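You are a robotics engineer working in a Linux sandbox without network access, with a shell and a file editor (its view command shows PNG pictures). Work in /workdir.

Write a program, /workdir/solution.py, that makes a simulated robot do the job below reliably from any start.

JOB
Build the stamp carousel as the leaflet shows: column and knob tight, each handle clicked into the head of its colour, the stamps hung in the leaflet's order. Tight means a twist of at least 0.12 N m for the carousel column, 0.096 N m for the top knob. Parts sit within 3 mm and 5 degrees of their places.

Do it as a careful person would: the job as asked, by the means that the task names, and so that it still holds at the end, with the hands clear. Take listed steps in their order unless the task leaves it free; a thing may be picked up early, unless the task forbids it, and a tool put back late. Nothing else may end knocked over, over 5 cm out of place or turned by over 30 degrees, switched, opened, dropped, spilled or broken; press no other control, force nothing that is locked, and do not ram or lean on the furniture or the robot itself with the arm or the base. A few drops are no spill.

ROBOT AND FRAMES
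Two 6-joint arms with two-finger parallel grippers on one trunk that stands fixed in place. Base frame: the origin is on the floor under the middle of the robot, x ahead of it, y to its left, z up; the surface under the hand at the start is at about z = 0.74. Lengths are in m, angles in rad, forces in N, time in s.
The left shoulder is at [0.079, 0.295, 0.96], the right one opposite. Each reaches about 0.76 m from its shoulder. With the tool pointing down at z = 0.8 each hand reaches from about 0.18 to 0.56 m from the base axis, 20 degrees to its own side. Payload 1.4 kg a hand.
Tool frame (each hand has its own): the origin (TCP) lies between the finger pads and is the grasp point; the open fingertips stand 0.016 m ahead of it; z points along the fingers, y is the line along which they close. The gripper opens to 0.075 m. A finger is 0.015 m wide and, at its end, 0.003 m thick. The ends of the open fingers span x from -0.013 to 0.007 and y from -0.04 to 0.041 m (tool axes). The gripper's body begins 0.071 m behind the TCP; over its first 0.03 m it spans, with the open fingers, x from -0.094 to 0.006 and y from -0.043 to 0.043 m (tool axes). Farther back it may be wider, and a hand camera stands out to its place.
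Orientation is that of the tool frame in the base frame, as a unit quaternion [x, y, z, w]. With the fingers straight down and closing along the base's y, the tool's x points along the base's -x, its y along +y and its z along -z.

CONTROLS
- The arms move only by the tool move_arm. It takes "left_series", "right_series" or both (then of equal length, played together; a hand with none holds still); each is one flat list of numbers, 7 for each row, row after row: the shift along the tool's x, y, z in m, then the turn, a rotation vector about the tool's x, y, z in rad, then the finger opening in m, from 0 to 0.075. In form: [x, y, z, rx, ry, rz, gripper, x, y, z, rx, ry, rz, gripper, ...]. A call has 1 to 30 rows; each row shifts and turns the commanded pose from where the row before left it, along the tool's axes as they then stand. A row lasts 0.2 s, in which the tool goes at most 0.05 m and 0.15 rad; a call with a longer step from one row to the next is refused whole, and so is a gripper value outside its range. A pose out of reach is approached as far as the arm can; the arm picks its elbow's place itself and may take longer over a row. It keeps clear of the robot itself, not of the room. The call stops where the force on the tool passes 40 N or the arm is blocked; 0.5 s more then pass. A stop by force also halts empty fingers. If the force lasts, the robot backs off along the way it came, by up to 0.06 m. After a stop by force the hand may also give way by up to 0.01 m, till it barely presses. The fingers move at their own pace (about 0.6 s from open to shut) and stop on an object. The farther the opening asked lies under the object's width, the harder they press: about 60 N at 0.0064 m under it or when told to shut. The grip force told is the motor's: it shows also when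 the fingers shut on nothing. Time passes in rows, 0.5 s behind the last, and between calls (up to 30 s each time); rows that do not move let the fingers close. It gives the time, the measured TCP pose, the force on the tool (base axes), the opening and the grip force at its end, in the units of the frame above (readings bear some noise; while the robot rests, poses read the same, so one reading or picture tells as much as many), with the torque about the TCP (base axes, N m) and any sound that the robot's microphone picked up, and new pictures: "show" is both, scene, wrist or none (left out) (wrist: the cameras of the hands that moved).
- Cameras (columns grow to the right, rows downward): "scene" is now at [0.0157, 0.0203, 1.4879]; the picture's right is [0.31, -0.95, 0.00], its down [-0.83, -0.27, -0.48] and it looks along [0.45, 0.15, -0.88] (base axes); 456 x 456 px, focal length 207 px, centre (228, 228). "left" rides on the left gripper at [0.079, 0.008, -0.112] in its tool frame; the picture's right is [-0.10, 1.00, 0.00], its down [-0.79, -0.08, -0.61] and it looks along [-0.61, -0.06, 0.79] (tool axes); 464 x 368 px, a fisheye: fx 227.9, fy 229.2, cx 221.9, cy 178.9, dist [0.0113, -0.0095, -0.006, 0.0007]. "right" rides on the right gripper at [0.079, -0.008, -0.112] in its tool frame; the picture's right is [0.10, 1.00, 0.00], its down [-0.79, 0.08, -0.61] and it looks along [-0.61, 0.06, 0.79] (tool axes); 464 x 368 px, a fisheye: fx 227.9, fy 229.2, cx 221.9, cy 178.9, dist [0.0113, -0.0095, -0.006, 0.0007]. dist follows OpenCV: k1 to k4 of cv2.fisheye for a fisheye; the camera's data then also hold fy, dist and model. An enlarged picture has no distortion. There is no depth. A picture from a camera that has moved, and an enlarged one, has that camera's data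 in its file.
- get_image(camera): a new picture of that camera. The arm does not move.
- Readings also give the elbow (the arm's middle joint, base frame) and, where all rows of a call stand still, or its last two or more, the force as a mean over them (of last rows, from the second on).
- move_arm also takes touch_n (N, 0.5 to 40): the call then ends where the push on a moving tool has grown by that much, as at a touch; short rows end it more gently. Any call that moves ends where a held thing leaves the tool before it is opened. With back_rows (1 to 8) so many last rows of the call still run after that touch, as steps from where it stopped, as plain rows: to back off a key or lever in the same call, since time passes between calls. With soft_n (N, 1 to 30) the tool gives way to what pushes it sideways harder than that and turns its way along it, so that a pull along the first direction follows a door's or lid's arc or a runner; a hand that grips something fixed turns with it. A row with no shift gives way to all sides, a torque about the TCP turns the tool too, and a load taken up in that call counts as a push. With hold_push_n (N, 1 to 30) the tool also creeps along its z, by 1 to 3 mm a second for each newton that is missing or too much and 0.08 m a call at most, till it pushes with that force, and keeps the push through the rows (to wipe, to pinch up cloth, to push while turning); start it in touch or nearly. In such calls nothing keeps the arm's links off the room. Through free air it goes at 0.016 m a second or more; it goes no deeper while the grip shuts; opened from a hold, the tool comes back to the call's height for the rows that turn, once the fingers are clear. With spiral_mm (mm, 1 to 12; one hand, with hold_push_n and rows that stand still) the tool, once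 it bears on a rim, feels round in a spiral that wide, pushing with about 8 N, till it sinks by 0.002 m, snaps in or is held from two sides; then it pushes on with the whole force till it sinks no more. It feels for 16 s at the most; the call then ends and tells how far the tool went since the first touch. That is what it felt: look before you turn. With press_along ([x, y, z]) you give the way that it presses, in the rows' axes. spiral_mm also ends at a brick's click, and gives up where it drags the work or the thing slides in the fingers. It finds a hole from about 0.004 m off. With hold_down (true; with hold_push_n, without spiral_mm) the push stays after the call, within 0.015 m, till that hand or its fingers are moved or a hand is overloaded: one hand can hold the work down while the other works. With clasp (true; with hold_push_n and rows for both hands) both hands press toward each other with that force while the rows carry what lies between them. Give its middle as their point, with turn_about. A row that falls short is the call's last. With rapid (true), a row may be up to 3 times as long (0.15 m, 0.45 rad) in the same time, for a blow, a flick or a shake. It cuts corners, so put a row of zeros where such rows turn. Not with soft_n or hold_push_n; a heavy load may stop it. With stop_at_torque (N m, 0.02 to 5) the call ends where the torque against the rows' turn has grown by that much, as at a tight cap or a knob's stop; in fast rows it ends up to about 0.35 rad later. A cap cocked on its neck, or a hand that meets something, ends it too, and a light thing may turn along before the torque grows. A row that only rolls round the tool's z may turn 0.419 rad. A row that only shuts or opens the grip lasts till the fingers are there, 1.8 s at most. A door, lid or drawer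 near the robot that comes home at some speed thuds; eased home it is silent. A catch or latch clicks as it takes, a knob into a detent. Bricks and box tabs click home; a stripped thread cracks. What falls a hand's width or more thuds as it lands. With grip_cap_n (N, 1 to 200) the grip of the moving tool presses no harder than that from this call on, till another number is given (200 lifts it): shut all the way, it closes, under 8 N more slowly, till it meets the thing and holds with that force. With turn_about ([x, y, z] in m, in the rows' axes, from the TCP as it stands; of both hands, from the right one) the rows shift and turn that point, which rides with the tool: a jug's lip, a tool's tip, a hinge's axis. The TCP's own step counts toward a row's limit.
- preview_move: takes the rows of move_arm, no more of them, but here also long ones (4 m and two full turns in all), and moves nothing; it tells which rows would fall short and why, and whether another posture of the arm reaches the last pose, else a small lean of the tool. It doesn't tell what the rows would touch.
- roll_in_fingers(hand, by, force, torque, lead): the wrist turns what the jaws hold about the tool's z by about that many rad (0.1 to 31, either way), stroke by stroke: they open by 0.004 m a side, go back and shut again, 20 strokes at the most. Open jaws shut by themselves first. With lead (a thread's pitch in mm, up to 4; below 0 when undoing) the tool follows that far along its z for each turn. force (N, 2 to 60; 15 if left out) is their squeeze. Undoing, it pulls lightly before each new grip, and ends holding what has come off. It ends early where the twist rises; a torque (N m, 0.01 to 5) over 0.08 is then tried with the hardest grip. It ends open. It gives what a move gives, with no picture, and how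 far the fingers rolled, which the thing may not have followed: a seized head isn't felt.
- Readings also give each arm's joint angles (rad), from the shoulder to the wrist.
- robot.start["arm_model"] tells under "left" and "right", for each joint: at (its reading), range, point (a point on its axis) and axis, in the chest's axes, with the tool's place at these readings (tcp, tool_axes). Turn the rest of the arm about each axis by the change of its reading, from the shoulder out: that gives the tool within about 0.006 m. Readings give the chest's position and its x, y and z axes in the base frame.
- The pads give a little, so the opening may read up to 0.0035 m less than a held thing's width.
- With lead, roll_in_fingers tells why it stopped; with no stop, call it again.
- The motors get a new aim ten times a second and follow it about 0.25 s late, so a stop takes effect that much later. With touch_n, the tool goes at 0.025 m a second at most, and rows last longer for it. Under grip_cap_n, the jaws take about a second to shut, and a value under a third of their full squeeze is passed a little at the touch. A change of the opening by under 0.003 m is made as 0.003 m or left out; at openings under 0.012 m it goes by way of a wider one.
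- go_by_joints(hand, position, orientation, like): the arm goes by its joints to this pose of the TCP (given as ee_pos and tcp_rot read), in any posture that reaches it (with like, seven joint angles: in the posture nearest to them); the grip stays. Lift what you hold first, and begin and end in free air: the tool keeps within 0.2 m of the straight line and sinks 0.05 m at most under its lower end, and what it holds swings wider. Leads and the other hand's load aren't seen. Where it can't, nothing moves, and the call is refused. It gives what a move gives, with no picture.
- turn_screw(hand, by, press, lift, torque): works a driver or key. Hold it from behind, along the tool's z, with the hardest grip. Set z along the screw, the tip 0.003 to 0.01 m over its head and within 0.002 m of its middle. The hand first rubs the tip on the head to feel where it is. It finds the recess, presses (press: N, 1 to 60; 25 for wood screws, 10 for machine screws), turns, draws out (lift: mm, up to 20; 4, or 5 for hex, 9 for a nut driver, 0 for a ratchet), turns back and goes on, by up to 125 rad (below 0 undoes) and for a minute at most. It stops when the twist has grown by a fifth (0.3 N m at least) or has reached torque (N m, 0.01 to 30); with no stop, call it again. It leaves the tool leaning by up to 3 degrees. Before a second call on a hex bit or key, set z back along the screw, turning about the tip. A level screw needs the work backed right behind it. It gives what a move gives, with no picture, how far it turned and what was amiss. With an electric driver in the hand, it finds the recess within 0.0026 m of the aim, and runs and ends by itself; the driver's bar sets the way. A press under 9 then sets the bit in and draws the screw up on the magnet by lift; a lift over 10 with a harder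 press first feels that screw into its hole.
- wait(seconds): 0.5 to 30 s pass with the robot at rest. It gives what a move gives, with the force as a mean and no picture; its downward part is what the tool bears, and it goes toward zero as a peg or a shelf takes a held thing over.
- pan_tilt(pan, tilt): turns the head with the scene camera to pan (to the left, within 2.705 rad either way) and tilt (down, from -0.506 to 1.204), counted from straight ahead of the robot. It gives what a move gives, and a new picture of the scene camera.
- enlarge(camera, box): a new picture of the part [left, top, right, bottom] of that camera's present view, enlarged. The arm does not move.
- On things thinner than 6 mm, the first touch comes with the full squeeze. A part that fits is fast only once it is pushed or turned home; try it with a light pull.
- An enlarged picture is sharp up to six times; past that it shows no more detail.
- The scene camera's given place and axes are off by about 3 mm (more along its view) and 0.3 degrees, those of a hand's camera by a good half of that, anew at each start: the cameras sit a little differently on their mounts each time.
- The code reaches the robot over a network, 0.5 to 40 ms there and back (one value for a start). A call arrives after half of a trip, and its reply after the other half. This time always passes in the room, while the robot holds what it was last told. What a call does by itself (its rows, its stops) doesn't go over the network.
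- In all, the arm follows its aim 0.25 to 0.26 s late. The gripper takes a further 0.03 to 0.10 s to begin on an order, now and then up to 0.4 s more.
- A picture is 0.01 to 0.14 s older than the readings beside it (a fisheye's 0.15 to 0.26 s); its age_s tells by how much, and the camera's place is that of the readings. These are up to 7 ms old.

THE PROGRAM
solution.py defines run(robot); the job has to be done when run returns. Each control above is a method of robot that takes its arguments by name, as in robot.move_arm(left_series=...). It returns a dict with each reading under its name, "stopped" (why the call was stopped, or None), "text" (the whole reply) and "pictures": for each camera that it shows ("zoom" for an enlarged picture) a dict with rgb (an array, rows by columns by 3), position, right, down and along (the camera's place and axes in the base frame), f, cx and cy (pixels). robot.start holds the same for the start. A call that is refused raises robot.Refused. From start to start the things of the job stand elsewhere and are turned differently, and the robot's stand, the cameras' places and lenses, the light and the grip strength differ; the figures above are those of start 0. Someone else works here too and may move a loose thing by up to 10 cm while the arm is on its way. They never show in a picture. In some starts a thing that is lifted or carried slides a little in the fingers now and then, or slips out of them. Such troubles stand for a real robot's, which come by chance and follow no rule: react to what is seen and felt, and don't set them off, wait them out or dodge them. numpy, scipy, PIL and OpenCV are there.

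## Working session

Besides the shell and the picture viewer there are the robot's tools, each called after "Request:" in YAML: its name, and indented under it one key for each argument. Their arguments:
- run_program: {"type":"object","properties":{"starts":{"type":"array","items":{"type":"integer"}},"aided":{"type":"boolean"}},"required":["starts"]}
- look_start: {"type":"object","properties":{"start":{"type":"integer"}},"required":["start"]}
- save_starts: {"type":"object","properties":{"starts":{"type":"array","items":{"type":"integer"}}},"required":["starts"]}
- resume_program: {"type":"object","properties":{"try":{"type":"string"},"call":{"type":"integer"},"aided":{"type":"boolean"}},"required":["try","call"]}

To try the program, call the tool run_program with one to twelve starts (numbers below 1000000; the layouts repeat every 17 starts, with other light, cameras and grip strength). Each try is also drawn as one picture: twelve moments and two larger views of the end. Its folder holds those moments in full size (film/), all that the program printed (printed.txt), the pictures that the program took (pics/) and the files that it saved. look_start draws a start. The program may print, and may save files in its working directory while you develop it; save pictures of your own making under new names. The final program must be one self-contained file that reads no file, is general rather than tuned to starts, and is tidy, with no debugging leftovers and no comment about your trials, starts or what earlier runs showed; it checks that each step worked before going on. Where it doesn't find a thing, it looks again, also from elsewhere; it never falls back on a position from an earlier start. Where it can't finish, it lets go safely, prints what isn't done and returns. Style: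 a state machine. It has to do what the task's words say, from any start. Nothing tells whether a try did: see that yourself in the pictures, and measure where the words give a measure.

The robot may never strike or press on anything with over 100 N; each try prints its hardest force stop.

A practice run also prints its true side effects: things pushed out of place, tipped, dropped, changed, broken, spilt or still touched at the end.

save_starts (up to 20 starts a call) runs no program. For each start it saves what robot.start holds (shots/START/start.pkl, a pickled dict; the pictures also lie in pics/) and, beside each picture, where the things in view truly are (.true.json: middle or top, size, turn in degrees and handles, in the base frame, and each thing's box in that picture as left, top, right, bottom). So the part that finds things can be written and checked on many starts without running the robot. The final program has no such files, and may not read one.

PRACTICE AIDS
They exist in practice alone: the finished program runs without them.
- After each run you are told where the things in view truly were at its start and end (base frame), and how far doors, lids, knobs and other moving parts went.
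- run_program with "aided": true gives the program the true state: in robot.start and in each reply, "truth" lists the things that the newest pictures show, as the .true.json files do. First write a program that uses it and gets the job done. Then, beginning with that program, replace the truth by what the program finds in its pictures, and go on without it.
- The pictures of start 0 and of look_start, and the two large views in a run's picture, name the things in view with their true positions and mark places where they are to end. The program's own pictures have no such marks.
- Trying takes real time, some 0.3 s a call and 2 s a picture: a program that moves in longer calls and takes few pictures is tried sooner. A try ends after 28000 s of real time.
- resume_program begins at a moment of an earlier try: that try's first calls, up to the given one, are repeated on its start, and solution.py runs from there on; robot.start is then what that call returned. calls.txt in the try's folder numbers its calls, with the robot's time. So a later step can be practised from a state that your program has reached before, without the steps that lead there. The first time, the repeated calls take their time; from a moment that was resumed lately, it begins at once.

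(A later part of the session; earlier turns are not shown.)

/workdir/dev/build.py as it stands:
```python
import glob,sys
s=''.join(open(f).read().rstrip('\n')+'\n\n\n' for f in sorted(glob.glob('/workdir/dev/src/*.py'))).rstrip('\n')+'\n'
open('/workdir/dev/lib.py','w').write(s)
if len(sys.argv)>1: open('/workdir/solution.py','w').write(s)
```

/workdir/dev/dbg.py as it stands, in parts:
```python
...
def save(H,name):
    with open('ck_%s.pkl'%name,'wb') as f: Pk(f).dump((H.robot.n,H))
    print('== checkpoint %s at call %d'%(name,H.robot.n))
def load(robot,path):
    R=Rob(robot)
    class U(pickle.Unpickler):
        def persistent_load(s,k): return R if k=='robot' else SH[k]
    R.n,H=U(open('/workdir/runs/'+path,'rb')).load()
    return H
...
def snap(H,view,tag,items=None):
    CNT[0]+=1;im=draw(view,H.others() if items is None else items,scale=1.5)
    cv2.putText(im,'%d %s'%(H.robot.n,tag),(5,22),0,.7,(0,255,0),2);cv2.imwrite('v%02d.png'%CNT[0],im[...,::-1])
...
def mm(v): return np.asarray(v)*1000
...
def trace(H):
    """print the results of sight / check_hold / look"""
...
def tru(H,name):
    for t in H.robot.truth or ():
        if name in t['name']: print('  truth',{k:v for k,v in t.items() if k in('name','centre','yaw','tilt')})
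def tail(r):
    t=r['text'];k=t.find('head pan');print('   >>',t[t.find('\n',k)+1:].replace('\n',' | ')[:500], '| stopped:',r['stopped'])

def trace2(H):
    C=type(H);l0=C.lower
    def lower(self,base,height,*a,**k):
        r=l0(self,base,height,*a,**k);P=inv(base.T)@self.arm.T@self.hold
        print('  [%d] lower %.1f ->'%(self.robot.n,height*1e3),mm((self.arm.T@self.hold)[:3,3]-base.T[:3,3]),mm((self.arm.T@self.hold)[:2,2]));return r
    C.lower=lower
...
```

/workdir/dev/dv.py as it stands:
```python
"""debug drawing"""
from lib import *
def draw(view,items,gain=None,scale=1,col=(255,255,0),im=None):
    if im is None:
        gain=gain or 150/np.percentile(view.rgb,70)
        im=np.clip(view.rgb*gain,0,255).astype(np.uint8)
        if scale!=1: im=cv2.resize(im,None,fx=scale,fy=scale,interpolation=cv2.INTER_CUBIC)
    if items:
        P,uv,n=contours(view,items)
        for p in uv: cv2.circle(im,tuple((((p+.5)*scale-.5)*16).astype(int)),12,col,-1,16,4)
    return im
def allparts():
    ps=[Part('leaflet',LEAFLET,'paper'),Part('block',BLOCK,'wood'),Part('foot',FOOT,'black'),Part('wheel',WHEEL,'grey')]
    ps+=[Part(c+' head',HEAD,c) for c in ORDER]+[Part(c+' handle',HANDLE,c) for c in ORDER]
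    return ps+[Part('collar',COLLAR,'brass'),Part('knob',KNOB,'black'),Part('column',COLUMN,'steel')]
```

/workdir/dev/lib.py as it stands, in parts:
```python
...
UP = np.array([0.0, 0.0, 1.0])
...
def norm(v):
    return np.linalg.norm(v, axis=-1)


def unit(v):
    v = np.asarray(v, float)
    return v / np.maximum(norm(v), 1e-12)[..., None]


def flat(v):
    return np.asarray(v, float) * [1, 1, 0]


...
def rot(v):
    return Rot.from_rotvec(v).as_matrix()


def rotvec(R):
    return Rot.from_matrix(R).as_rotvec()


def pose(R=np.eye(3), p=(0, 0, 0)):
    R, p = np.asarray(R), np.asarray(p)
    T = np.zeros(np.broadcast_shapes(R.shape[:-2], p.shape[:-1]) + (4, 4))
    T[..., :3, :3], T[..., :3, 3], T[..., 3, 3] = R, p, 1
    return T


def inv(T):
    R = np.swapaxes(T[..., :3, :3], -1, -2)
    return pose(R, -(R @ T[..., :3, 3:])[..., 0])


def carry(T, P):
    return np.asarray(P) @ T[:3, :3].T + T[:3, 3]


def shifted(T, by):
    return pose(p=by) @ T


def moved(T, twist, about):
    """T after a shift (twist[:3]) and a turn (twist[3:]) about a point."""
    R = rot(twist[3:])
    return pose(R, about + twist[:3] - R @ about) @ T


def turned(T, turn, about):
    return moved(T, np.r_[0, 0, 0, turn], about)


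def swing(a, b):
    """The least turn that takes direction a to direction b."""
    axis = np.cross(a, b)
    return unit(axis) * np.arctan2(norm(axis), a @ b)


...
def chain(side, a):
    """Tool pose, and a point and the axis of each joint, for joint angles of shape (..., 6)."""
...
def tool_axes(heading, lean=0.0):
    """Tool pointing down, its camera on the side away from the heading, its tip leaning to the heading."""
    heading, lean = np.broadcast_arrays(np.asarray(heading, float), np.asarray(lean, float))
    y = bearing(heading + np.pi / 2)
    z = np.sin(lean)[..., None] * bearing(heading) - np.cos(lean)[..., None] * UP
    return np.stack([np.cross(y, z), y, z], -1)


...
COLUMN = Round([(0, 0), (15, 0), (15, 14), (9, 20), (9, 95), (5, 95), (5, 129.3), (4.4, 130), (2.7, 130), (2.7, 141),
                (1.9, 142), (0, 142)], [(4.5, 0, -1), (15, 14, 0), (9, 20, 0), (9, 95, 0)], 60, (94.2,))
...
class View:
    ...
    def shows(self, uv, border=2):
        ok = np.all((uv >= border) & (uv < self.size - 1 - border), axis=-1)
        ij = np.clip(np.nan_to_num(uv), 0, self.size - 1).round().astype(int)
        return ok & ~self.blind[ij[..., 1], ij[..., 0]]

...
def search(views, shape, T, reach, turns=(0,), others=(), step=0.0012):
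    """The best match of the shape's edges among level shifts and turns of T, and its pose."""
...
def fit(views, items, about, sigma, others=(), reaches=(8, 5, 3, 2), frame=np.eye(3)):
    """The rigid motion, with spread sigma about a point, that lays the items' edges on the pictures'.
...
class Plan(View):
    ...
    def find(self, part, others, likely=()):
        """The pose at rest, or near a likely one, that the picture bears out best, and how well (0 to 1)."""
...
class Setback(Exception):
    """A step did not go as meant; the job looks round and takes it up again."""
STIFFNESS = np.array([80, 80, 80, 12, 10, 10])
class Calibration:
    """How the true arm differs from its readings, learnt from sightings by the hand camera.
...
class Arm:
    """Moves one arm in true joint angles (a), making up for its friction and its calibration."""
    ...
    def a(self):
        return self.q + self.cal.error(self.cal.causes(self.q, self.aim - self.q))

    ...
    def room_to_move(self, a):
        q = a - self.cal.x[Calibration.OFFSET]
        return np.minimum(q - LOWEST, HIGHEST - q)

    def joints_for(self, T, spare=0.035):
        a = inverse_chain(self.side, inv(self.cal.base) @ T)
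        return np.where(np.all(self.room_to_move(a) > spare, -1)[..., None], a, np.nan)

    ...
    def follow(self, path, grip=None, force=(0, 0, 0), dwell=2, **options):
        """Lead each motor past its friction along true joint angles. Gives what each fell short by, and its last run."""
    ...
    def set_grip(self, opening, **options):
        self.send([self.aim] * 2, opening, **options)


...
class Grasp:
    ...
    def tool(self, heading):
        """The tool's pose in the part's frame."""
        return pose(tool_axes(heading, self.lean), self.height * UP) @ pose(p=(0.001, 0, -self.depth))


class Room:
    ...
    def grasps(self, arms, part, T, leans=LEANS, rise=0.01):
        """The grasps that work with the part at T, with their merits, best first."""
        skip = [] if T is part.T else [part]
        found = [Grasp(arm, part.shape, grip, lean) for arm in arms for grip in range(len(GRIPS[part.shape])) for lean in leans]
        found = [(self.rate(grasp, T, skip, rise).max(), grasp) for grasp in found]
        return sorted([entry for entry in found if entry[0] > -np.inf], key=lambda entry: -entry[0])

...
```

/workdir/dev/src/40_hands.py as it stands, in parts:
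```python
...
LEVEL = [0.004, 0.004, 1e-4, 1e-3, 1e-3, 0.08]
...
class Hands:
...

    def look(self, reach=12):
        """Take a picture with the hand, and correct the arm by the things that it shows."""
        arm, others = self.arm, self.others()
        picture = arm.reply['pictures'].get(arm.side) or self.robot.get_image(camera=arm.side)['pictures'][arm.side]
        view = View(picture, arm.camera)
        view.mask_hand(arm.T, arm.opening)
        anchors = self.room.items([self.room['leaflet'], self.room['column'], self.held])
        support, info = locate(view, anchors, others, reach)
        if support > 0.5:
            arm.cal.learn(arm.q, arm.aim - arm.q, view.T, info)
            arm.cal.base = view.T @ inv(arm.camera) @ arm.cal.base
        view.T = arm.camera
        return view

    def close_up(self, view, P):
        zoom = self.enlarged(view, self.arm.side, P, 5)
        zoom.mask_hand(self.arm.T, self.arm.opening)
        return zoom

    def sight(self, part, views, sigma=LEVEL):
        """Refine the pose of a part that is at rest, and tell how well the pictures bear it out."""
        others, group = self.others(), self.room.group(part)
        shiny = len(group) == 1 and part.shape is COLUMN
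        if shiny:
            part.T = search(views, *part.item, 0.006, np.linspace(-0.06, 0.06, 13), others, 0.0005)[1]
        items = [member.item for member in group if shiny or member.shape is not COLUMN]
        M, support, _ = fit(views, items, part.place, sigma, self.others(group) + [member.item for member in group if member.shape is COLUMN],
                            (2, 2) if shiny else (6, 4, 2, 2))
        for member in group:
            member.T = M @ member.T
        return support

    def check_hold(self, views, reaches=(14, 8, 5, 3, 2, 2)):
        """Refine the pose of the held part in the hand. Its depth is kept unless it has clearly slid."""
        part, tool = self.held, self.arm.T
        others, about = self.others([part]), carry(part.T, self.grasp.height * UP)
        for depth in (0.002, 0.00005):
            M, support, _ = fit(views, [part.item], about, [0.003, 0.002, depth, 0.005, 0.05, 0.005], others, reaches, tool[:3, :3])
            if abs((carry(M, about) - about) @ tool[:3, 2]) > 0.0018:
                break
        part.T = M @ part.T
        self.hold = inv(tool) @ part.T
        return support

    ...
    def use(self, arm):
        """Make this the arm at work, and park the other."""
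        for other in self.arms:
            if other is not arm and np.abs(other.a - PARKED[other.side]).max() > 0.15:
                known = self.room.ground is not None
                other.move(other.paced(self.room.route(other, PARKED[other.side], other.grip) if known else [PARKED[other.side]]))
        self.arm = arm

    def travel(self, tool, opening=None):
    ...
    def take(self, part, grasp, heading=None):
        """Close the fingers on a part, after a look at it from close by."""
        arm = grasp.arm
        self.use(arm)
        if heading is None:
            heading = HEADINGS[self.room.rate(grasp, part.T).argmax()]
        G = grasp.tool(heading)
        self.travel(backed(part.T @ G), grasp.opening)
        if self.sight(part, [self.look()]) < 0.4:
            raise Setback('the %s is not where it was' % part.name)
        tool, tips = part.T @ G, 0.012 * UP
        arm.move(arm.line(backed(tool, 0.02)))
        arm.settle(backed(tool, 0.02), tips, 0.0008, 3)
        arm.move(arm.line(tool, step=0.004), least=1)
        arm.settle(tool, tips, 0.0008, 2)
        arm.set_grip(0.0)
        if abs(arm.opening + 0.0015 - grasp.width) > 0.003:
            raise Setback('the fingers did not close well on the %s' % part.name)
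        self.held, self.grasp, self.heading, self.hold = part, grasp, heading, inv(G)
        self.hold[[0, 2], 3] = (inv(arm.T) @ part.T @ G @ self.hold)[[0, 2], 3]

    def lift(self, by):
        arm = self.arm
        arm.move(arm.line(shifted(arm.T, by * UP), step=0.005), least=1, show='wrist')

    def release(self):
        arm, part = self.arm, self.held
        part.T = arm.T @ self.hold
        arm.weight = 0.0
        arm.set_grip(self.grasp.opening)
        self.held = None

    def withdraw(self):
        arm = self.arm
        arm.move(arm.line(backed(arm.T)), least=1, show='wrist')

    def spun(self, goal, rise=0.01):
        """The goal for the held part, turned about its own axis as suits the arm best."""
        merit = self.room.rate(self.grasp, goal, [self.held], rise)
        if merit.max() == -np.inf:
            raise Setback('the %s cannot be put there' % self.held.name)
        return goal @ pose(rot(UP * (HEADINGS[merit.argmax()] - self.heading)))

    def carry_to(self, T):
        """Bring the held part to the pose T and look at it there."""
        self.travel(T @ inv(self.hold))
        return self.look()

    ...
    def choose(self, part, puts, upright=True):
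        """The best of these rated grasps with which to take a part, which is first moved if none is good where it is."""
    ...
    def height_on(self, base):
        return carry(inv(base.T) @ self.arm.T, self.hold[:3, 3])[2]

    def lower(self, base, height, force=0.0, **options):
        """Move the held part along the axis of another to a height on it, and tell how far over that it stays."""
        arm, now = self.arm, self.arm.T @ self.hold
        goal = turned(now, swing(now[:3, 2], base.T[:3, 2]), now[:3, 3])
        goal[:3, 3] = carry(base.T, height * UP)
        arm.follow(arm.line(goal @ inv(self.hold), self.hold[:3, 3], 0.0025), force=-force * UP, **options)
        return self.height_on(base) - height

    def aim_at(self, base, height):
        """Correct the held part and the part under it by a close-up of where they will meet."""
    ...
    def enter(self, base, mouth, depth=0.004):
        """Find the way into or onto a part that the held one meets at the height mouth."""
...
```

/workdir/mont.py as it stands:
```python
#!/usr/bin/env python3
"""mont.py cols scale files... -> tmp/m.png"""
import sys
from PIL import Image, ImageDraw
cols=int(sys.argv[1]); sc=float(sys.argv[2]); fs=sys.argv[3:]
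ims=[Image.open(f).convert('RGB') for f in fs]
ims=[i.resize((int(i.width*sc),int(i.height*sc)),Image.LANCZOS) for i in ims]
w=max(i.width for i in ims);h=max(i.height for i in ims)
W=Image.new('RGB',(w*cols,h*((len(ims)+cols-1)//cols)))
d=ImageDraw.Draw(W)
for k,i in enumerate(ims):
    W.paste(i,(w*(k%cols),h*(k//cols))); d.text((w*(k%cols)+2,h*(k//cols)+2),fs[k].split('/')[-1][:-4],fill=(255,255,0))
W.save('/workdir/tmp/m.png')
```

```bash
cd /workdir/dev; python3 - <<'EOF'
s=open('src/40_hands.py').read()
s+='''
    def twist(self, base, end, pitch=0.0, force=0.0, most=4.0):
        """Turn the hand about the axis of a part till the wrist nears one end of its range; gives the torque that it met."""
        arm = self.arm
        by = np.clip(arm.cal.x[Calibration.OFFSET][5] + 1.85 * end - arm.a[5], -most, most)
        now = arm.T @ self.hold
        turns = np.linspace(0, by, int(abs(by) / 0.13) + 2)[1:, None]
        start = turned(now, swing(now[:3, 2], UP), now[:3, 3])
        poses = pose(rot(turns * UP) @ start[:3, :3], flat(base.place) + (now[2, 3] + pitch * turns / (2 * np.pi)) * UP)
        path = arm.joints_for(poses @ inv(self.hold), 0.0)
        if np.isnan(path).any():
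            raise Setback('the hand cannot turn round the %s' % base.name)
        return end * arm.follow(path, force=-force * UP)[0][5] * STIFFNESS[5] / 1.15
'''
old=s[s.index("        self.held, self.grasp, self.heading, self.hold = part"):s.index("    def lift(")]
new='''        self.held, self.grasp, self.heading, self.hold = part, grasp, heading, inv(arm.T) @ part.T
        at, axis = carry(self.hold, grasp.height * UP), self.hold[:3, 2]
        self.hold = moved(self.hold, np.r_[0, -at[1], 0, swing(axis, unit(axis * [1, 0, 1]))], at)

'''
s=s.replace(old,new)
s=s.replace('''        for depth in (0.002, 0.00005):
            M, support, _ = fit(views, [part.item], about, [0.003, 0.002, depth, 0.005, 0.05, 0.005], others, reaches, tool[:3, :3])
''','''        for depth, tilt in ((0.002, 0.05), (0.00005, 0.003)):
            M, support, _ = fit(views, [part.item], about, [0.003, 0.002, depth, 0.003, tilt, 0.003], others, reaches, tool[:3, :3])
''').replace('''@ tool[:3, 2]) > 0.0018:''','''@ tool[:3, 2]) > 0.0018 or norm(rotvec(M[:3, :3])) * part.shape.length > 0.0012:''')
open('src/40_hands.py','w').write(s)
EOF
python3 build.py; cd ..
cat > solution.py <<'EOF'
import sys; sys.path.insert(0,'/workdir/dev')
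from dbg import *
def run(robot):
    H=load(robot,'033_start0/ck_knobin.pkl');L=H.arm;rb=H.robot;trace(H);trace2(H);R=H.room;F=R['foot'];C=R['column'];VERB[0]=0
    p=H.held;n=0
    for k in range(20):
        t=H.twist(F,-1,.001,1.5);print(k,'%.2f'%t,mm((L.T@H.hold)[:3,3]-C.T[:3,3]),L.reply['left_ft_torque'][2],rb.n)
        if 'crack' in L.reply['text'] or 'click' in L.reply['text']: tail(L.reply)
        n+=t>.17
        if n==2: break
        T=L.T;L.set_grip(.04);z0=H.height_on(C);H.twist(F,1);H.lower(C,z0);L.set_grip(0.0,grip_cap_n=200 if n else 30)
        H.hold=inv(L.T)@shifted(L.T@H.hold,(z0-H.height_on(C))*UP)
    H.release();H.withdraw();p.T=C.T@pose(p=.13*UP);p.built=True;H.sight(F,[H.look()]);tru(H,'knob');tru(H,'foot');save(H,'knobon')
EOF
```

```text
(no output)
```

Request:
resume_program:
  try: "033_start0"
  call: 207
  aided: true

```text
start 0: the program ran to its end; ended at 762 s after 74 calls; force stops 0; side effects: none; picture: runs/034_start0/film.png
truly, at the start (base frame, m): carousel foot middle [0.418, 0.264, 0.757], turned -169.0 degrees; stamp wheel middle [0.442, 0.45, 0.752], turned -17.0 degrees; brass collar middle [0.395, 0.112, 0.745], turned -8.0 degrees; stamp head middle [0.341, 0.029, 0.752], turned -74.0 degrees; stamp head middle [0.315, 0.183, 0.752], turned 6.0 degrees; stamp head middle [0.288, 0.089, 0.752], turned 155.0 degrees; stamp head middle [0.631, -0.178, 0.752], turned -127.0 degrees; stamp head middle [0.644, -0.008, 0.752], turned -115.0 degrees; stamp head middle [0.336, -0.175, 0.752], turned 66.0 degrees; carousel column middle [0.5, 0.063, 0.751], turned 134.0 degrees; top knob middle [0.551, 0.052, 0.754], turned 13.0 degrees; stamp handle middle [0.468, 0.13, 0.752], turned 138.0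 degrees; stamp handle middle [0.3, -0.073, 0.752], turned 83.0 degrees; stamp handle middle [0.544, 0.262, 0.752], turned -136.0 degrees; stamp handle middle [0.374, -0.074, 0.752], turned 45.0 degrees; stamp handle middle [0.542, 0.159, 0.752], turned -82.0 degrees
truly, at the end (base frame, m): carousel foot middle [0.42, 0.274, 0.757], turned 1.0 degrees; stamp wheel middle [0.421, 0.274, 0.869], turned 15.0 degrees; brass collar middle [0.421, 0.274, 0.887], turned 67.0 degrees; stamp head middle [0.341, 0.029, 0.752], turned -74.0 degrees; stamp head middle [0.315, 0.183, 0.752], turned 6.0 degrees; stamp head middle [0.288, 0.089, 0.752], turned 155.0 degrees; stamp head middle [0.631, -0.178, 0.752], turned -127.0 degrees; stamp head middle [0.644, -0.008, 0.752], turned -115.0 degrees; stamp head middle [0.336, -0.175, 0.752], turned 66.0 degrees; top knob middle [0.42, 0.274, 0.907], turned -57.0 degrees; stamp handle middle [0.468, 0.13, 0.752], turned 138.0 degrees; stamp handle middle [0.3, -0.073, 0.752], turned 83.0 degrees; stamp handle middle [0.544, 0.262, 0.752], turned -136.0 degrees; stamp handle middle [0.374, -0.074, 0.752], turned 45.0 degrees; stamp handle middle [0.542, 0.159, 0.752], turned -82.0 degrees; stamp handle middle [0.531, -0.06, 0.778], turned -90.0 degrees
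0 0.07 [  1.    0.2 138.1] 0.04 208
  [211] lower 138.0 -> [  0.5   0.  135.6] [4.4 2.3]
1 0.02 [  0.8  -1.5 137.6] 0.0 214
  [217] lower 137.5 -> [ -0.1   0.8 134.9] [5.7 2.9]
2 0.02 [  0.4  -2.3 137. ] 0.0 220
  [223] lower 136.9 -> [  0.7   0.9 133.8] [9.  2.8]
3 0.03 [  0.7  -2.3 136.2] 0.06 226
  [229] lower 136.2 -> [  0.4   0.1 133.7] [7.4 3.2]
4 0.09 [  0.9  -1.7 135.5] 0.03 232
  [236] lower 135.4 -> [  0.8   0.8 133.4] [6.9 2.2]
5 0.03 [  0.4  -2.7 135. ] 0.0 239
  [242] lower 134.9 -> [ -0.6  -0.5 131.8] [12.5  3.3]
6 0.11 [  1.1  -1.2 134.4] 0.01 245
  [249] lower 134.3 -> [ -0.1   0.4 131. ] [11.7  2.3]
7 0.07 [  0.9  -1.6 134.1] 0.01 252
  [255] lower 133.9 -> [  0.    0.7 130.8] [12.4  2.4]
8 0.07 [  0.6  -2.6 133.4] 0.04 258
  [262] lower 133.3 -> [  0.    0.7 130.4] [10.5  2.6]
9 0.10 [  0.8  -2.2 132.6] 0.01 265
  [269] lower 132.7 -> [ -0.4   0.6 129.8] [12.6  3.1]
10 0.49 [  0.4  -2.  132.3] 0.43 272
  [276] lower 132.3 -> [ -0.3  -0.  129.8] [13.8  3.7]
11 0.50 [  3.7   8.6 131.5] 0.42 279
  [281] locate 0.52 [ -2.5  -8.    0.2 -21.1   2.2  -1.5]
  [281] sight foot 0.54 [ 0.  -0.   0.   1.9]
  truth {'name': 'top knob', 'centre': [0.42, 0.274, 0.907], 'yaw': -57.0, 'tilt': 0}
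  truth {'name': 'carousel foot', 'centre': [0.42, 0.274, 0.757], 'yaw': 1.0, 'tilt': 0}
== checkpoint knobon at call 281
```

```bash
cd /workdir/dev; python3 - <<'EOF'
s=open('src/40_hands.py').read()
s=s.replace('''    def look(self, reach=12):
        """Take a picture with the hand, and correct the arm by the things that it shows."""''','''    def look(self, reach=12, doubted=None):
        """Take a picture with the hand, and correct the arm by the things that it shows, but for a doubted one."""''')
s=s.replace("[self.room['leaflet'], self.room['column'], self.held])","[self.room['leaflet'], self.room['column'], self.held, *(self.room.group(doubted) if doubted else ())])")
old=s[s.index("    def sight(self"):s.index("    def check_hold")]
new='''    def sight(self, part, views):
        """Refine the pose of a part that is at rest, and tell how well the pictures bear it out."""
        group = self.room.group(part)
        plain = [member for member in group if member.shape is not COLUMN] or group
        others, lead = self.others(plain), max(plain, key=lambda member: member.shape.radius)
        if lead.shape is COLUMN:
            starts = [(0.006, np.linspace(-0.06, 0.06, 13), 0.0005)]
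        else:
            starts = [None, (0.015, np.linspace(-0.5, 0.5, 15), 0.0012)]
        best = -1, None
        for start in starts:
            M = search(views, *lead.item, *start[:2], others, start[2])[1] @ inv(lead.T) if start else np.eye(4)
            fine, support, _ = fit(views, [(member.shape, M @ member.T) for member in plain], carry(M, lead.place), LEVEL,
                                   others, (2, 2) if lead.shape is COLUMN else (6, 4, 2, 2))
            best = max(best, (support, fine @ M), key=lambda entry: entry[0])
            if support > 0.72:
                break
        for member in group:
            member.T = best[1] @ member.T
        return best[0]

'''
s=s.replace(old,new)
open('src/40_hands.py','w').write(s)
EOF
python3 build.py; cd ..
cat > solution.py <<'EOF'
import sys; sys.path.insert(0,'/workdir/dev')
from dbg import *
def run(robot):
    H=load(robot,'034_start0/ck_knobon.pkl');L=H.arm;rb=H.robot;trace(H);trace2(H);R=H.room;F=R['foot'];C=R['column'];VERB[0]=1
    L.cal.sightings.pop();L.cal.use(L.cal.x);H.travel(pose(tool_axes(-.5,0),(.35,.15,.92)));H.sight(F,[H.look(doubted=F)]);print(F.T[:3,3]);VERB[0]=0
    p,h=R['red handle'],R['red head'];goal=h.T@pose(p=.0137*UP)
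    puts=R.grasps(H.arms,p,goal,np.radians(np.arange(-60,61,5)),.02);print([(round(m,1),g.arm.side[0],g.grip,round(np.degrees(g.lean))) for m,g in puts[:5]])
    g=H.choose(p,puts,False);print(g.arm.side,g.grip,np.degrees(g.lean));H.take(p,g);H.lift(.02);A=H.arm
    H.carry_to(H.spun(h.T@pose(p=.031*UP)));H.aim_at(h,.028);save(H,'over')
    H.enter(h,.0237);save(H,'in')
    for f in (2,5,8,12,16,20,25,30):
        d=H.lower(h,.0137,f);print(f,A.reply[A.side+'_wrist_force']);tail(A.reply)
        if d<.001: break
    H.lower(h,.0137,0);H.release();H.withdraw();H.look();snap(H,H.close_up(H.look(),h.place+np.array([(.04,.04,.06),(-.04,-.04,0)])),'in');tru(H,'handle');save(H,'clicked')
EOF
```

```text
(no output)
```

Request:
resume_program:
  try: "034_start0"
  call: 281
  aided: true

```text
start 0: the program crashed; ended at 879 s after 53 calls; force stops 0; side effects: sc handle0 is still touched; picture: runs/035_start0/film.png
truly, at the start (base frame, m): carousel foot middle [0.418, 0.264, 0.757], turned -169.0 degrees; stamp wheel middle [0.442, 0.45, 0.752], turned -17.0 degrees; brass collar middle [0.395, 0.112, 0.745], turned -8.0 degrees; stamp head middle [0.341, 0.029, 0.752], turned -74.0 degrees; stamp head middle [0.315, 0.183, 0.752], turned 6.0 degrees; stamp head middle [0.288, 0.089, 0.752], turned 155.0 degrees; stamp head middle [0.631, -0.178, 0.752], turned -127.0 degrees; stamp head middle [0.644, -0.008, 0.752], turned -115.0 degrees; stamp head middle [0.336, -0.175, 0.752], turned 66.0 degrees; carousel column middle [0.5, 0.063, 0.751], turned 134.0 degrees; top knob middle [0.551, 0.052, 0.754], turned 13.0 degrees; stamp handle middle [0.468, 0.13, 0.752], turned 138.0 degrees; stamp handle middle [0.3, -0.073, 0.752],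 turned 83.0 degrees; stamp handle middle [0.544, 0.262, 0.752], turned -136.0 degrees; stamp handle middle [0.374, -0.074, 0.752], turned 45.0 degrees; stamp handle middle [0.542, 0.159, 0.752], turned -82.0 degrees
truly, at the end (base frame, m): carousel foot middle [0.42, 0.274, 0.757], turned 1.0 degrees; stamp wheel middle [0.421, 0.274, 0.869], turned 15.0 degrees; brass collar middle [0.421, 0.274, 0.887], turned 67.0 degrees; stamp head middle [0.342, 0.029, 0.752], turned -75.0 degrees; stamp head middle [0.315, 0.183, 0.752], turned 6.0 degrees; stamp head middle [0.288, 0.089, 0.752], turned 155.0 degrees; stamp head middle [0.631, -0.178, 0.752], turned -127.0 degrees; stamp head middle [0.644, -0.008, 0.752], turned -115.0 degrees; stamp head middle [0.336, -0.175, 0.752], turned 66.0 degrees; carousel column middle [0.42, 0.274, 0.833], turned -93.0 degrees; top knob middle [0.42, 0.274, 0.907], turned -57.0 degrees; stamp handle middle [0.342, 0.031, 0.796], turned 162.0 degrees; stamp handle middle [0.3, -0.073, 0.752], turned 83.0 degrees; stamp handle middle [0.544, 0.262, 0.752], turned -136.0 degrees; stamp handle middle [0.374, -0.074, 0.752], turned 45.0 degrees; stamp handle middle [0.542, 0.159, 0.752], turned -82.0 degrees
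  [282] locate 0.92 [ 0.8 -1.6  0.6 11.6  5.2 -1.6]
  [282] sight foot 0.81 [   3.8   10.2    0.  -433.4]
[0.4 0.3 0.7]
[(np.float64(-0.0), 'l', 0, 10), (np.float64(-0.0), 'l', 0, 5), (np.float64(-0.0), 'l', 0, 15), (np.float64(-0.0), 'r', 0, 15), (np.float64(-0.0), 'r', 0, 20)]
right 0 -40.0
  [284] sight red handle 0.88 [ -0.4   0.7   0.  -11.5]
  [294] hold 0.98 [ 2.   0.1 -2.2  0.1 -9.7  0.1]
  [294] sight red head 0.80 [-0.2  0.3  0.   0. ]
== checkpoint over at call 294
  [295] lower 28.7 -> [-1.  -1.  27.1] [8.5 0.4]
  [300] lower 19.7 -> [ 2.3  2.5 28.2] [-11.5 -10.2]
  [301] lower 28.7 -> [ 1.5  1.4 27.3] [-5.1 -3.4]
  [305] lower 19.7 -> [ 2.2  0.8 28.3] [-13.1   4.6]
  [306] lower 28.7 -> [ 1.7  1.4 27.5] [-7.7  1.7]
  [312] lower 19.7 -> [ 3.   0.6 28.8] [-27.   16.4]
  [313] lower 28.7 -> [ 1.8  1.  27.6] [-6.7  0.2]
  [319] lower 19.7 -> [ 4.   2.  28.5] [-24.8   8.3]
  [320] lower 28.7 -> [ 1.9  3.1 27.5] [-5.8 -5.4]
  [326] lower 19.7 -> [ 2.7  0.5 28.6] [-20.6  17.4]
  [327] lower 28.7 -> [ 2.1  0.8 27.5] [-10.5   3.4]
  [334] lower 19.7 -> [ 4.5  0.2 28.8] [-30.8  16.1]
Traceback (most recent call last):
  File "solution.py", line 10, in run
    H.enter(h,.0237);save(H,'in')
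    ~~~~~~~^^^^^^^^^
  File "/workdir/dev/lib.py", line 1450, in enter
    raise Setback('the %s does not go onto the %s' % (self.held.name, base.name))
lib.Setback: the red handle does not go onto the red head
```

```bash
cd /workdir/runs/035_start0; ls . pics | head -40; cd /workdir; python3 mont.py 3 0.8 runs/035_start0/v0[234].png
```

```text
.:
calls.txt
ck_over.pkl
film
film.png
pics
printed.txt
solution.py
v01.png
v02.png
v03.png
v04.png

pics:
336_left.json
336_left.png
337_left.json
337_left.png
340_right.json
340_right.png
348_right.json
348_right.png
349_right.json
349_right.png
350_zoom.json
350_zoom.png
```

View /workdir/tmp/m.png

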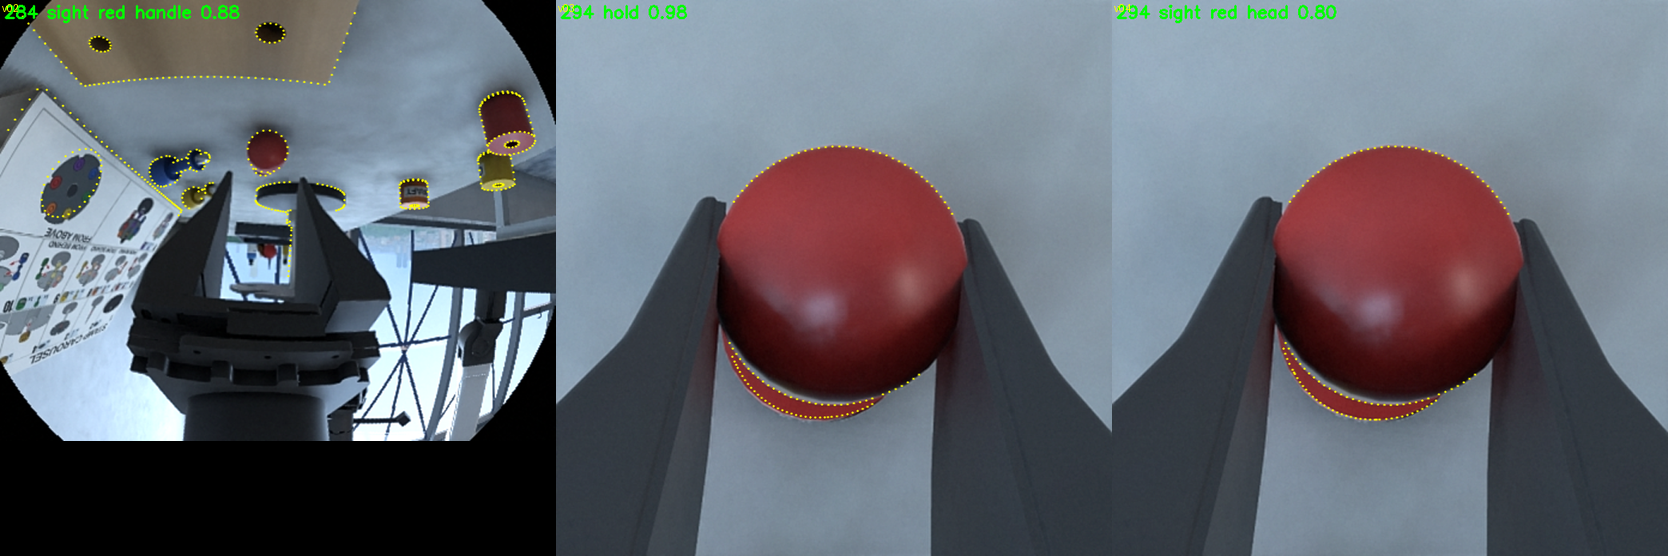

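```bash
cd /workdir
python3 - <<'EOF'
s=open('solution.py').read()
s=s.replace("np.radians(np.arange(-60,61,5))","np.radians([50,52.5,55,57.5,60])")
open('solution.py','w').write(s)
EOF
```

```text
(no output)
```

Request:
resume_program:
  try: "034_start0"
  call: 281
  aided: true

```text
start 0: the program crashed; ended at 888 s after 42 calls; force stops 0; side effects: sc handle0 is still touched; picture: runs/036_start0/film.png
truly, at the start (base frame, m): carousel foot middle [0.418, 0.264, 0.757], turned -169.0 degrees; stamp wheel middle [0.442, 0.45, 0.752], turned -17.0 degrees; brass collar middle [0.395, 0.112, 0.745], turned -8.0 degrees; stamp head middle [0.341, 0.029, 0.752], turned -74.0 degrees; stamp head middle [0.315, 0.183, 0.752], turned 6.0 degrees; stamp head middle [0.288, 0.089, 0.752], turned 155.0 degrees; stamp head middle [0.631, -0.178, 0.752], turned -127.0 degrees; stamp head middle [0.644, -0.008, 0.752], turned -115.0 degrees; stamp head middle [0.336, -0.175, 0.752], turned 66.0 degrees; carousel column middle [0.5, 0.063, 0.751], turned 134.0 degrees; top knob middle [0.551, 0.052, 0.754], turned 13.0 degrees; stamp handle middle [0.468, 0.13, 0.752], turned 138.0 degrees; stamp handle middle [0.3, -0.073, 0.752], turned 83.0 degrees; stamp handle middle [0.544, 0.262, 0.752], turned -136.0 degrees; stamp handle middle [0.374, -0.074, 0.752], turned 45.0 degrees; stamp handle middle [0.542, 0.159, 0.752], turned -82.0 degrees
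truly, at the end (base frame, m): carousel foot middle [0.42, 0.274, 0.757], turned 1.0 degrees; stamp wheel middle [0.421, 0.274, 0.869], turned 15.0 degrees; brass collar middle [0.421, 0.274, 0.887], turned 67.0 degrees; stamp head middle [0.341, 0.029, 0.752], turned -74.0 degrees; stamp head middle [0.315, 0.183, 0.752], turned 6.0 degrees; stamp head middle [0.288, 0.089, 0.752], turned 155.0 degrees; stamp head middle [0.631, -0.178, 0.752], turned -127.0 degrees; stamp head middle [0.644, -0.008, 0.752], turned -115.0 degrees; stamp head middle [0.336, -0.175, 0.752], turned 66.0 degrees; carousel column middle [0.42, 0.274, 0.833], turned -93.0 degrees; top knob middle [0.42, 0.274, 0.907], turned -57.0 degrees; stamp handle middle [0.217, 0.421, 1.274], turned -94.0 degrees; stamp handle middle [0.3, -0.073, 0.752], turned 83.0 degrees; stamp handle middle [0.544, 0.262, 0.752], turned -136.0 degrees; stamp handle middle [0.374, -0.074, 0.752], turned 45.0 degrees; stamp handle middle [0.542, 0.159, 0.752], turned -82.0 degrees
  [282] locate 0.90 [ 0.9 -2.   0.3 11.7  4.4 -2.4]
  [282] sight foot 0.86 [   3.8   10.2    0.  -432.8]
[0.4 0.3 0.7]
[(np.float64(-0.3), 'r', 0, 50), (np.float64(-0.3), 'r', 0, 53), (np.float64(-0.3), 'l', 0, 50), (np.float64(-0.3), 'r', 0, 55), (np.float64(-0.3), 'l', 0, 53)]
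left 1 59.99999999999999
  [283] sight red handle 0.88 [-0.2  0.  -0.  -5.3]
  [294] hold 0.86 [-0.5  0.2 -0.  -0.3  0.4  0.5]
  [294] sight red head 0.49 [-0.2  0.1  0.  -0. ]
== checkpoint over at call 294
  [295] lower 28.7 -> [-0.5  1.4 59.8] [12.4  9.9]
  [308] lower 19.7 -> [ 27.4 -62.4 312.4] [-304.   632.6]
  [313] lower 28.7 -> [ 25.4 -53.7 319.8] [-313.1  630.7]
Traceback (most recent call last):
  File "solution.py", line 10, in run
    H.enter(h,.0237);save(H,'in')
    ~~~~~~~^^^^^^^^^
  File "/workdir/dev/lib.py", line 1448, in enter
    if self.lower(base, mouth - depth, 1.0) < depth / 2:
       ~~~~~~~~~~^^^^^^^^^^^^^^^^^^^^^^^^^^
  File "/workdir/dev/dbg.py", line 77, in lower
    r=l0(self,base,height,*a,**k);P=inv(base.T)@self.arm.T@self.hold
  File "/workdir/dev/lib.py", line 1428, in lower
    arm.follow(arm.line(goal @ inv(self.hold), self.hold[:3, 3], 0.0025), force=-force * UP, **options)
               ~~~~~~~~^^^^^^^^^^^^^^^^^^^^^^^^^^^^^^^^^^^^^^^^^^^^^^^^^
  File "/workdir/dev/lib.py", line 929, in line
    raise Setback('a straight move is out of reach of the %s arm' % self.side)
lib.Setback: a straight move is out of reach of the left arm
```

```bash
cd /workdir; ls runs/036_start0/film; python3 mont.py 3 0.75 runs/036_start0/v0[23].png runs/036_start0/film/10*; cd dev; python3 - <<'EOF'
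from dbg import *
class F: start={'clock':0};Refused=None
H=load(F(),'036_start0/ck_over.pkl');A=H.arm;np.set_printoptions(precision=3);print(A.a,A.room_to_move(A.a),A.aim-A.q,A.T,H.held.T[:3,3]);print(A.reply['text'][-600:])
EOF
```

```text
00_759s.png
01_759s.png
02_800s.png
03_800s.png
04_800s.png
05_842s.png
06_842s.png
07_888s.png
08_888s.png
09_888s.png
10_888s.png
11_888s.png
[-1.104  0.356  2.202  0.159  0.953  1.063] [1.393 1.72  0.85  1.4   0.585 1.019] [-0.004  0.054  0.031 -0.095  0.019 -0.004] [[-0.501 -0.176  0.847  0.329]
 [-0.089  0.984  0.151  0.03 ]
 [-0.861  0.    -0.509  0.845]
 [ 0.     0.     0.     1.   ]] [0.34  0.032 0.788]
int angles: [1.108, 0.337, 0.0, 2.206, 0.127, 2.531, 1.04]
left_elbow: [0.1081, 0.2039, 1.2091]
right_ee_pos: [0.2679, -0.4237, 1.0209]
right_tcp_rot: [0.286, 0.954, -0.017, 0.085]
right_wrist_force: [0.0, -0.6, 0.3]
right_ft_torque: [0.01, 0.03, 0.0]
right_opening: 0.0388
right_grasp_force: 0.0
right_joint angles: [-0.55, -0.093, 0.0, 1.735, 1.326, 1.56, 0.033]
right_elbow: [0.0561, -0.298, 1.2229]
left joints allow a turn about the tool's z of: [3.316, -0.873]
chest position: [0.0001, 0.0002, 0.96]
chest axes: [[1.0, 0.0, 0.0], [0.0, 1.0, 0.0], [0.0, 0.0, 1.0]]
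head pan, tilt: [0.148, 0.948]
```

View /workdir/tmp/m.png

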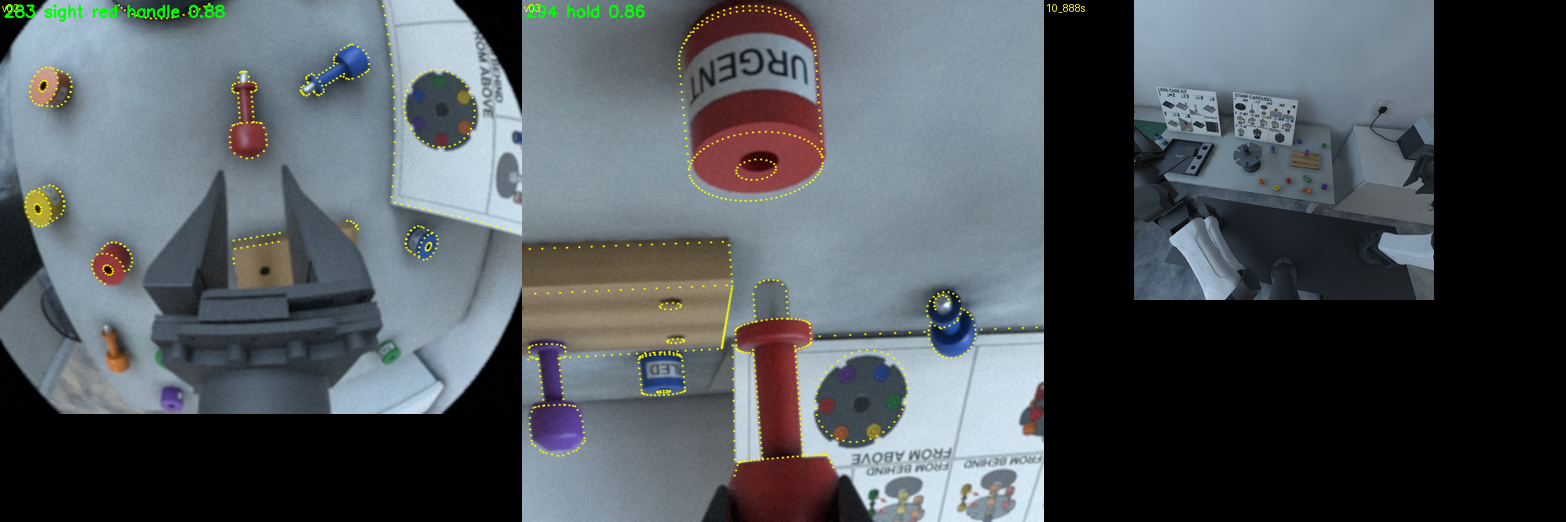

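```bash
cd /workdir; cat > solution.py <<'EOF'
import sys; sys.path.insert(0,'/workdir/dev')
from dbg import *
def run(robot):
    H=load(robot,'036_start0/ck_over.pkl');L=H.arm;rb=H.robot
    print(L.reply['text'][:200])
    def prev(A,T):
        s=inv(A.told)@T;r=robot.preview_move(**{A.side+'_series':[*map(float,s[:3,3]),*map(float,rotvec(s[:3,:3])),A.grip]});return r
    r=prev(L,shifted(L.told,-.01*UP));print(r.keys());print(r['text'][:700])
    for d in ((.02,0,0),(.04,0,0),(0,.04,0),(0,0,.03)): print(d,prev(L,shifted(L.told,d))['text'][:300])
EOF
```

```text
(no output)
```

Request:
resume_program:
  try: "036_start0"
  call: 294

```text
start 0: the program ran to its end; ended at 800 s after 5 calls; force stops 0; side effects: sc handle0 is still touched; picture: runs/037_start0/film.png
truly, at the start (base frame, m): carousel foot middle [0.418, 0.264, 0.757], turned -169.0 degrees; stamp wheel middle [0.442, 0.45, 0.752], turned -17.0 degrees; brass collar middle [0.395, 0.112, 0.745], turned -8.0 degrees; stamp head middle [0.341, 0.029, 0.752], turned -74.0 degrees; stamp head middle [0.315, 0.183, 0.752], turned 6.0 degrees; stamp head middle [0.288, 0.089, 0.752], turned 155.0 degrees; stamp head middle [0.631, -0.178, 0.752], turned -127.0 degrees; stamp head middle [0.644, -0.008, 0.752], turned -115.0 degrees; stamp head middle [0.336, -0.175, 0.752], turned 66.0 degrees; carousel column middle [0.5, 0.063, 0.751], turned 134.0 degrees; top knob middle [0.551, 0.052, 0.754], turned 13.0 degrees; stamp handle middle [0.468, 0.13, 0.752], turned 138.0 degrees; stamp handle middle [0.3, -0.073, 0.752], turned 83.0 degrees; stamp handle middle [0.544, 0.262, 0.752], turned -136.0 degrees; stamp handle middle [0.374, -0.074, 0.752], turned 45.0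 degrees; stamp handle middle [0.542, 0.159, 0.752], turned -82.0 degrees
truly, at the end (base frame, m): carousel foot middle [0.42, 0.274, 0.757], turned 1.0 degrees; stamp wheel middle [0.421, 0.274, 0.869], turned 15.0 degrees; brass collar middle [0.421, 0.274, 0.887], turned 67.0 degrees; stamp head middle [0.341, 0.029, 0.752], turned -74.0 degrees; stamp head middle [0.315, 0.183, 0.752], turned 6.0 degrees; stamp head middle [0.631, -0.178, 0.752], turned -127.0 degrees; stamp head middle [0.644, -0.008, 0.752], turned -115.0 degrees; stamp head middle [0.336, -0.175, 0.752], turned 66.0 degrees; top knob middle [0.42, 0.274, 0.907], turned -57.0 degrees; stamp handle middle [0.341, 0.03, 0.822], turned -171.0 degrees; stamp handle middle [0.3, -0.073, 0.752], turned 83.0 degrees; stamp handle middle [0.544, 0.262, 0.752], turned -136.0 degrees; stamp handle middle [0.374, -0.074, 0.752], turned 45.0 degrees; stamp handle middle [0.542, 0.159, 0.752], turned -82.0 degrees; stamp handle middle [0.531, -0.06, 0.778], turned -90.0 degrees; handle block middle [0.5, -0.06, 0.748], turned -90.0 degrees
clock: 795.1
left_ee_pos: [0.3256, 0.0234, 0.852]
left_tcp_rot: [-0.078, 0.866, 0.031, 0.493]
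left_wrist_force: [1.4, -1.0, -5.0]
left_ft_torque: [-0.09, 0.01, -0.06]
left_opening: 0.0252
left_grasp_f
dict_keys(['stopped', 'text', 'every row is in reach', 'pictures'])
every row is in reach
(0.02, 0, 0) every row is in reach
(0.04, 0, 0) every row is in reach
(0, 0.04, 0) every row is in reach
(0, 0, 0.03) every row is in reach
```

```bash
cd /workdir; grep -E "^(28[2-9]|29[0-5]) " runs/036_start0/calls.txt | tr '\n' ';'
cat > solution.py <<'EOF'
import sys; sys.path.insert(0,'/workdir/dev')
from dbg import *
def run(robot):
    H=load(robot,'034_start0/ck_knobon.pkl');L=H.arm;rb=H.robot;R=H.room;F=R['foot'];C=R['column']
    L.cal.sightings.pop();L.cal.use(L.cal.x);H.travel(pose(tool_axes(-.5,0),(.35,.15,.92)));H.sight(F,[H.look(doubted=F)])
    p,h=R['red handle'],R['red head'];goal=h.T@pose(p=.0137*UP)
    puts=R.grasps([L],p,goal,np.radians([60]),.02)
    s0=Arm.send
    def send(self,aims,grip,**o):
        for k in range(0,len(aims),12):
            s0(self,aims[k:k+12],grip,**o);print(rb.n,len(aims),mm(self.aim-self.q),(self.q*100).round(),self.T[:3,3]*100);t=self.reply['text'];t=t[t.find('head pan'):].split('\n')[1:]
            if any(t): print(t)
    g=H.choose(p,puts,False);H.take(p,g);Arm.send=send;H.lift(.02);A=H.arm
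    H.carry_to(H.spun(h.T@pose(p=.031*UP)))
EOF
```

```text
282 766.0 s move_arm;283 772.7 s move_arm;284 777.0 s move_arm;285 778.4 s move_arm;286 779.7 s move_arm;287 781.0 s move_arm;288 783.4 s move_arm;289 784.7 s move_arm;290 785.8 s move_arm;291 788.0 s move_arm;292 794.1 s move_arm;293 795.1 s move_arm;294 799.7 s enlarge;295 803.1 s move_arm;
```

Request:
resume_program:
  try: "034_start0"
  call: 281

```text
start 0: the program crashed; ended at 792 s after 13 calls; force stops 0; side effects: sc handle0 is still touched; picture: runs/038_start0/film.png
truly, at the start (base frame, m): carousel foot middle [0.418, 0.264, 0.757], turned -169.0 degrees; stamp wheel middle [0.442, 0.45, 0.752], turned -17.0 degrees; brass collar middle [0.395, 0.112, 0.745], turned -8.0 degrees; stamp head middle [0.341, 0.029, 0.752], turned -74.0 degrees; stamp head middle [0.315, 0.183, 0.752], turned 6.0 degrees; stamp head middle [0.288, 0.089, 0.752], turned 155.0 degrees; stamp head middle [0.631, -0.178, 0.752], turned -127.0 degrees; stamp head middle [0.644, -0.008, 0.752], turned -115.0 degrees; stamp head middle [0.336, -0.175, 0.752], turned 66.0 degrees; carousel column middle [0.5, 0.063, 0.751], turned 134.0 degrees; top knob middle [0.551, 0.052, 0.754], turned 13.0 degrees; stamp handle middle [0.468, 0.13, 0.752], turned 138.0 degrees; stamp handle middle [0.3, -0.073, 0.752], turned 83.0 degrees; stamp handle middle [0.544, 0.262, 0.752], turned -136.0 degrees; stamp handle middle [0.374, -0.074, 0.752], turned 45.0 degrees; stamp handle middle [0.542, 0.159, 0.752], turned -82.0 degrees
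truly, at the end (base frame, m): carousel foot middle [0.42, 0.274, 0.757], turned 1.0 degrees; stamp wheel middle [0.421, 0.274, 0.869], turned 15.0 degrees; brass collar middle [0.421, 0.274, 0.887], turned 67.0 degrees; stamp head middle [0.341, 0.029, 0.752], turned -74.0 degrees; stamp head middle [0.315, 0.183, 0.752], turned 6.0 degrees; stamp head middle [0.288, 0.089, 0.752], turned 155.0 degrees; stamp head middle [0.631, -0.178, 0.752], turned -127.0 degrees; stamp head middle [0.644, -0.008, 0.752], turned -115.0 degrees; stamp head middle [0.336, -0.175, 0.752], turned 66.0 degrees; carousel column middle [0.42, 0.274, 0.833], turned -93.0 degrees; top knob middle [0.42, 0.274, 0.907], turned -57.0 degrees; stamp handle middle [0.341, 0.03, 0.823], turned -171.0 degrees; stamp handle middle [0.3, -0.073, 0.752], turned 83.0 degrees; stamp handle middle [0.544, 0.262, 0.752], turned -136.0 degrees; stamp handle middle [0.374, -0.074, 0.752], turned 45.0 degrees; stamp handle middle [0.542, 0.159, 0.752], turned -82.0 degrees
290 8 [  1.3 -30.9  18.2 -22.1   7.9   0.2] [-67. 109. 110. 108.  41. -88.] [46.2 11.1 77.9]
291 32 [ -9.1 -42.1  38.6 -44.3  29.5  20.3] [-87.  77. 157.  68.  64.  -5.] [39.9  6.4 81. ]
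292 32 [-12.6 -29.4  30.6 -49.2  29.9  19.2] [-110.   37.  214.   21.   93.   93.] [33.2  3.1 84.6]
293 32 [   2.6   52.2   36.4 -104.6   21.8    5.3] [-112.   33.  220.   14.   96.  103.] [32.6  2.7 84.9]
Traceback (most recent call last):
  File "solution.py", line 14, in run
    H.carry_to(H.spun(h.T@pose(p=.031*UP)))
    ~~~~~~~~~~^^^^^^^^^^^^^^^^^^^^^^^^^^^^^
  File "/workdir/dev/lib.py", line 1364, in carry_to
    self.travel(T @ inv(self.hold))
    ~~~~~~~~~~~^^^^^^^^^^^^^^^^^^^^
  File "/workdir/dev/lib.py", line 1304, in travel
    arm.move(arm.paced(corners, 0.022, 0.1), show='wrist')
    ~~~~~~~~^^^^^^^^^^^^^^^^^^^^^^^^^^^^^^^^^^^^^^^^^^^^^^
  File "/workdir/dev/lib.py", line 922, in move
    self.reset_aim()
    ~~~~~~~~~~~~~~^^
  File "/workdir/dev/lib.py", line 895, in reset_aim
    self.take_readings(self.robot.go_by_joints(hand=self.side, position=position.tolist(), orientation=orientation.tolist()))
                       ~~~~~~~~~~~~~~~~~~~~~~~^^^^^^^^^^^^^^^^^^^^^^^^^^^^^^^^^^^^^^^^^^^^^^^^^^^^^^^^^^^^^^^^^^^^^^^^^^^^^^
  File "/workdir/dev/dbg.py", line 11, in f
    s.n+=1;rep=getattr(s.r,k)(**kw);s.clock=rep.get('clock',s.clock);s.last=rep
               ~~~~~~~~~~~~~~^^^^^^
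Refused: it found no way there; nothing moved
```

```bash
cd /workdir; cat > solution.py <<'EOF'
import sys; sys.path.insert(0,'/workdir/dev')
from dbg import *
def run(robot):
    H=load(robot,'034_start0/ck_knobon.pkl');L=H.arm;rb=H.robot
    def prev(A,Ts):
        rows=[];now=A.told
        for T in Ts: s=inv(now)@T;rows+=[*map(float,s[:3,3]),*map(float,rotvec(s[:3,:3])),A.grip];now=T
        return robot.preview_move(**{A.side+'_series':rows})['text']
    G=chain('left',np.array([-1.12,.33,2.2,.14,.96,1.03])+[.003,.04,.025,-.09,.01,0])[0];print(G[:3,3]*100)
    for d in ((0,0,0),(0,0,-.02),(0,0,-.05),(-.03,0,0),(-.06,0,0),(0,0,.02),(-.06,0,.1),(-.1,0,.2)):
        print(d,prev(L,[shifted(G,(.05,0,.08)),shifted(G,d)])[:420])
EOF
python3 mont.py 2 1.6 runs/038_start0/film/11* start0/pics/000_scene.png
```

```text
(no output)
```

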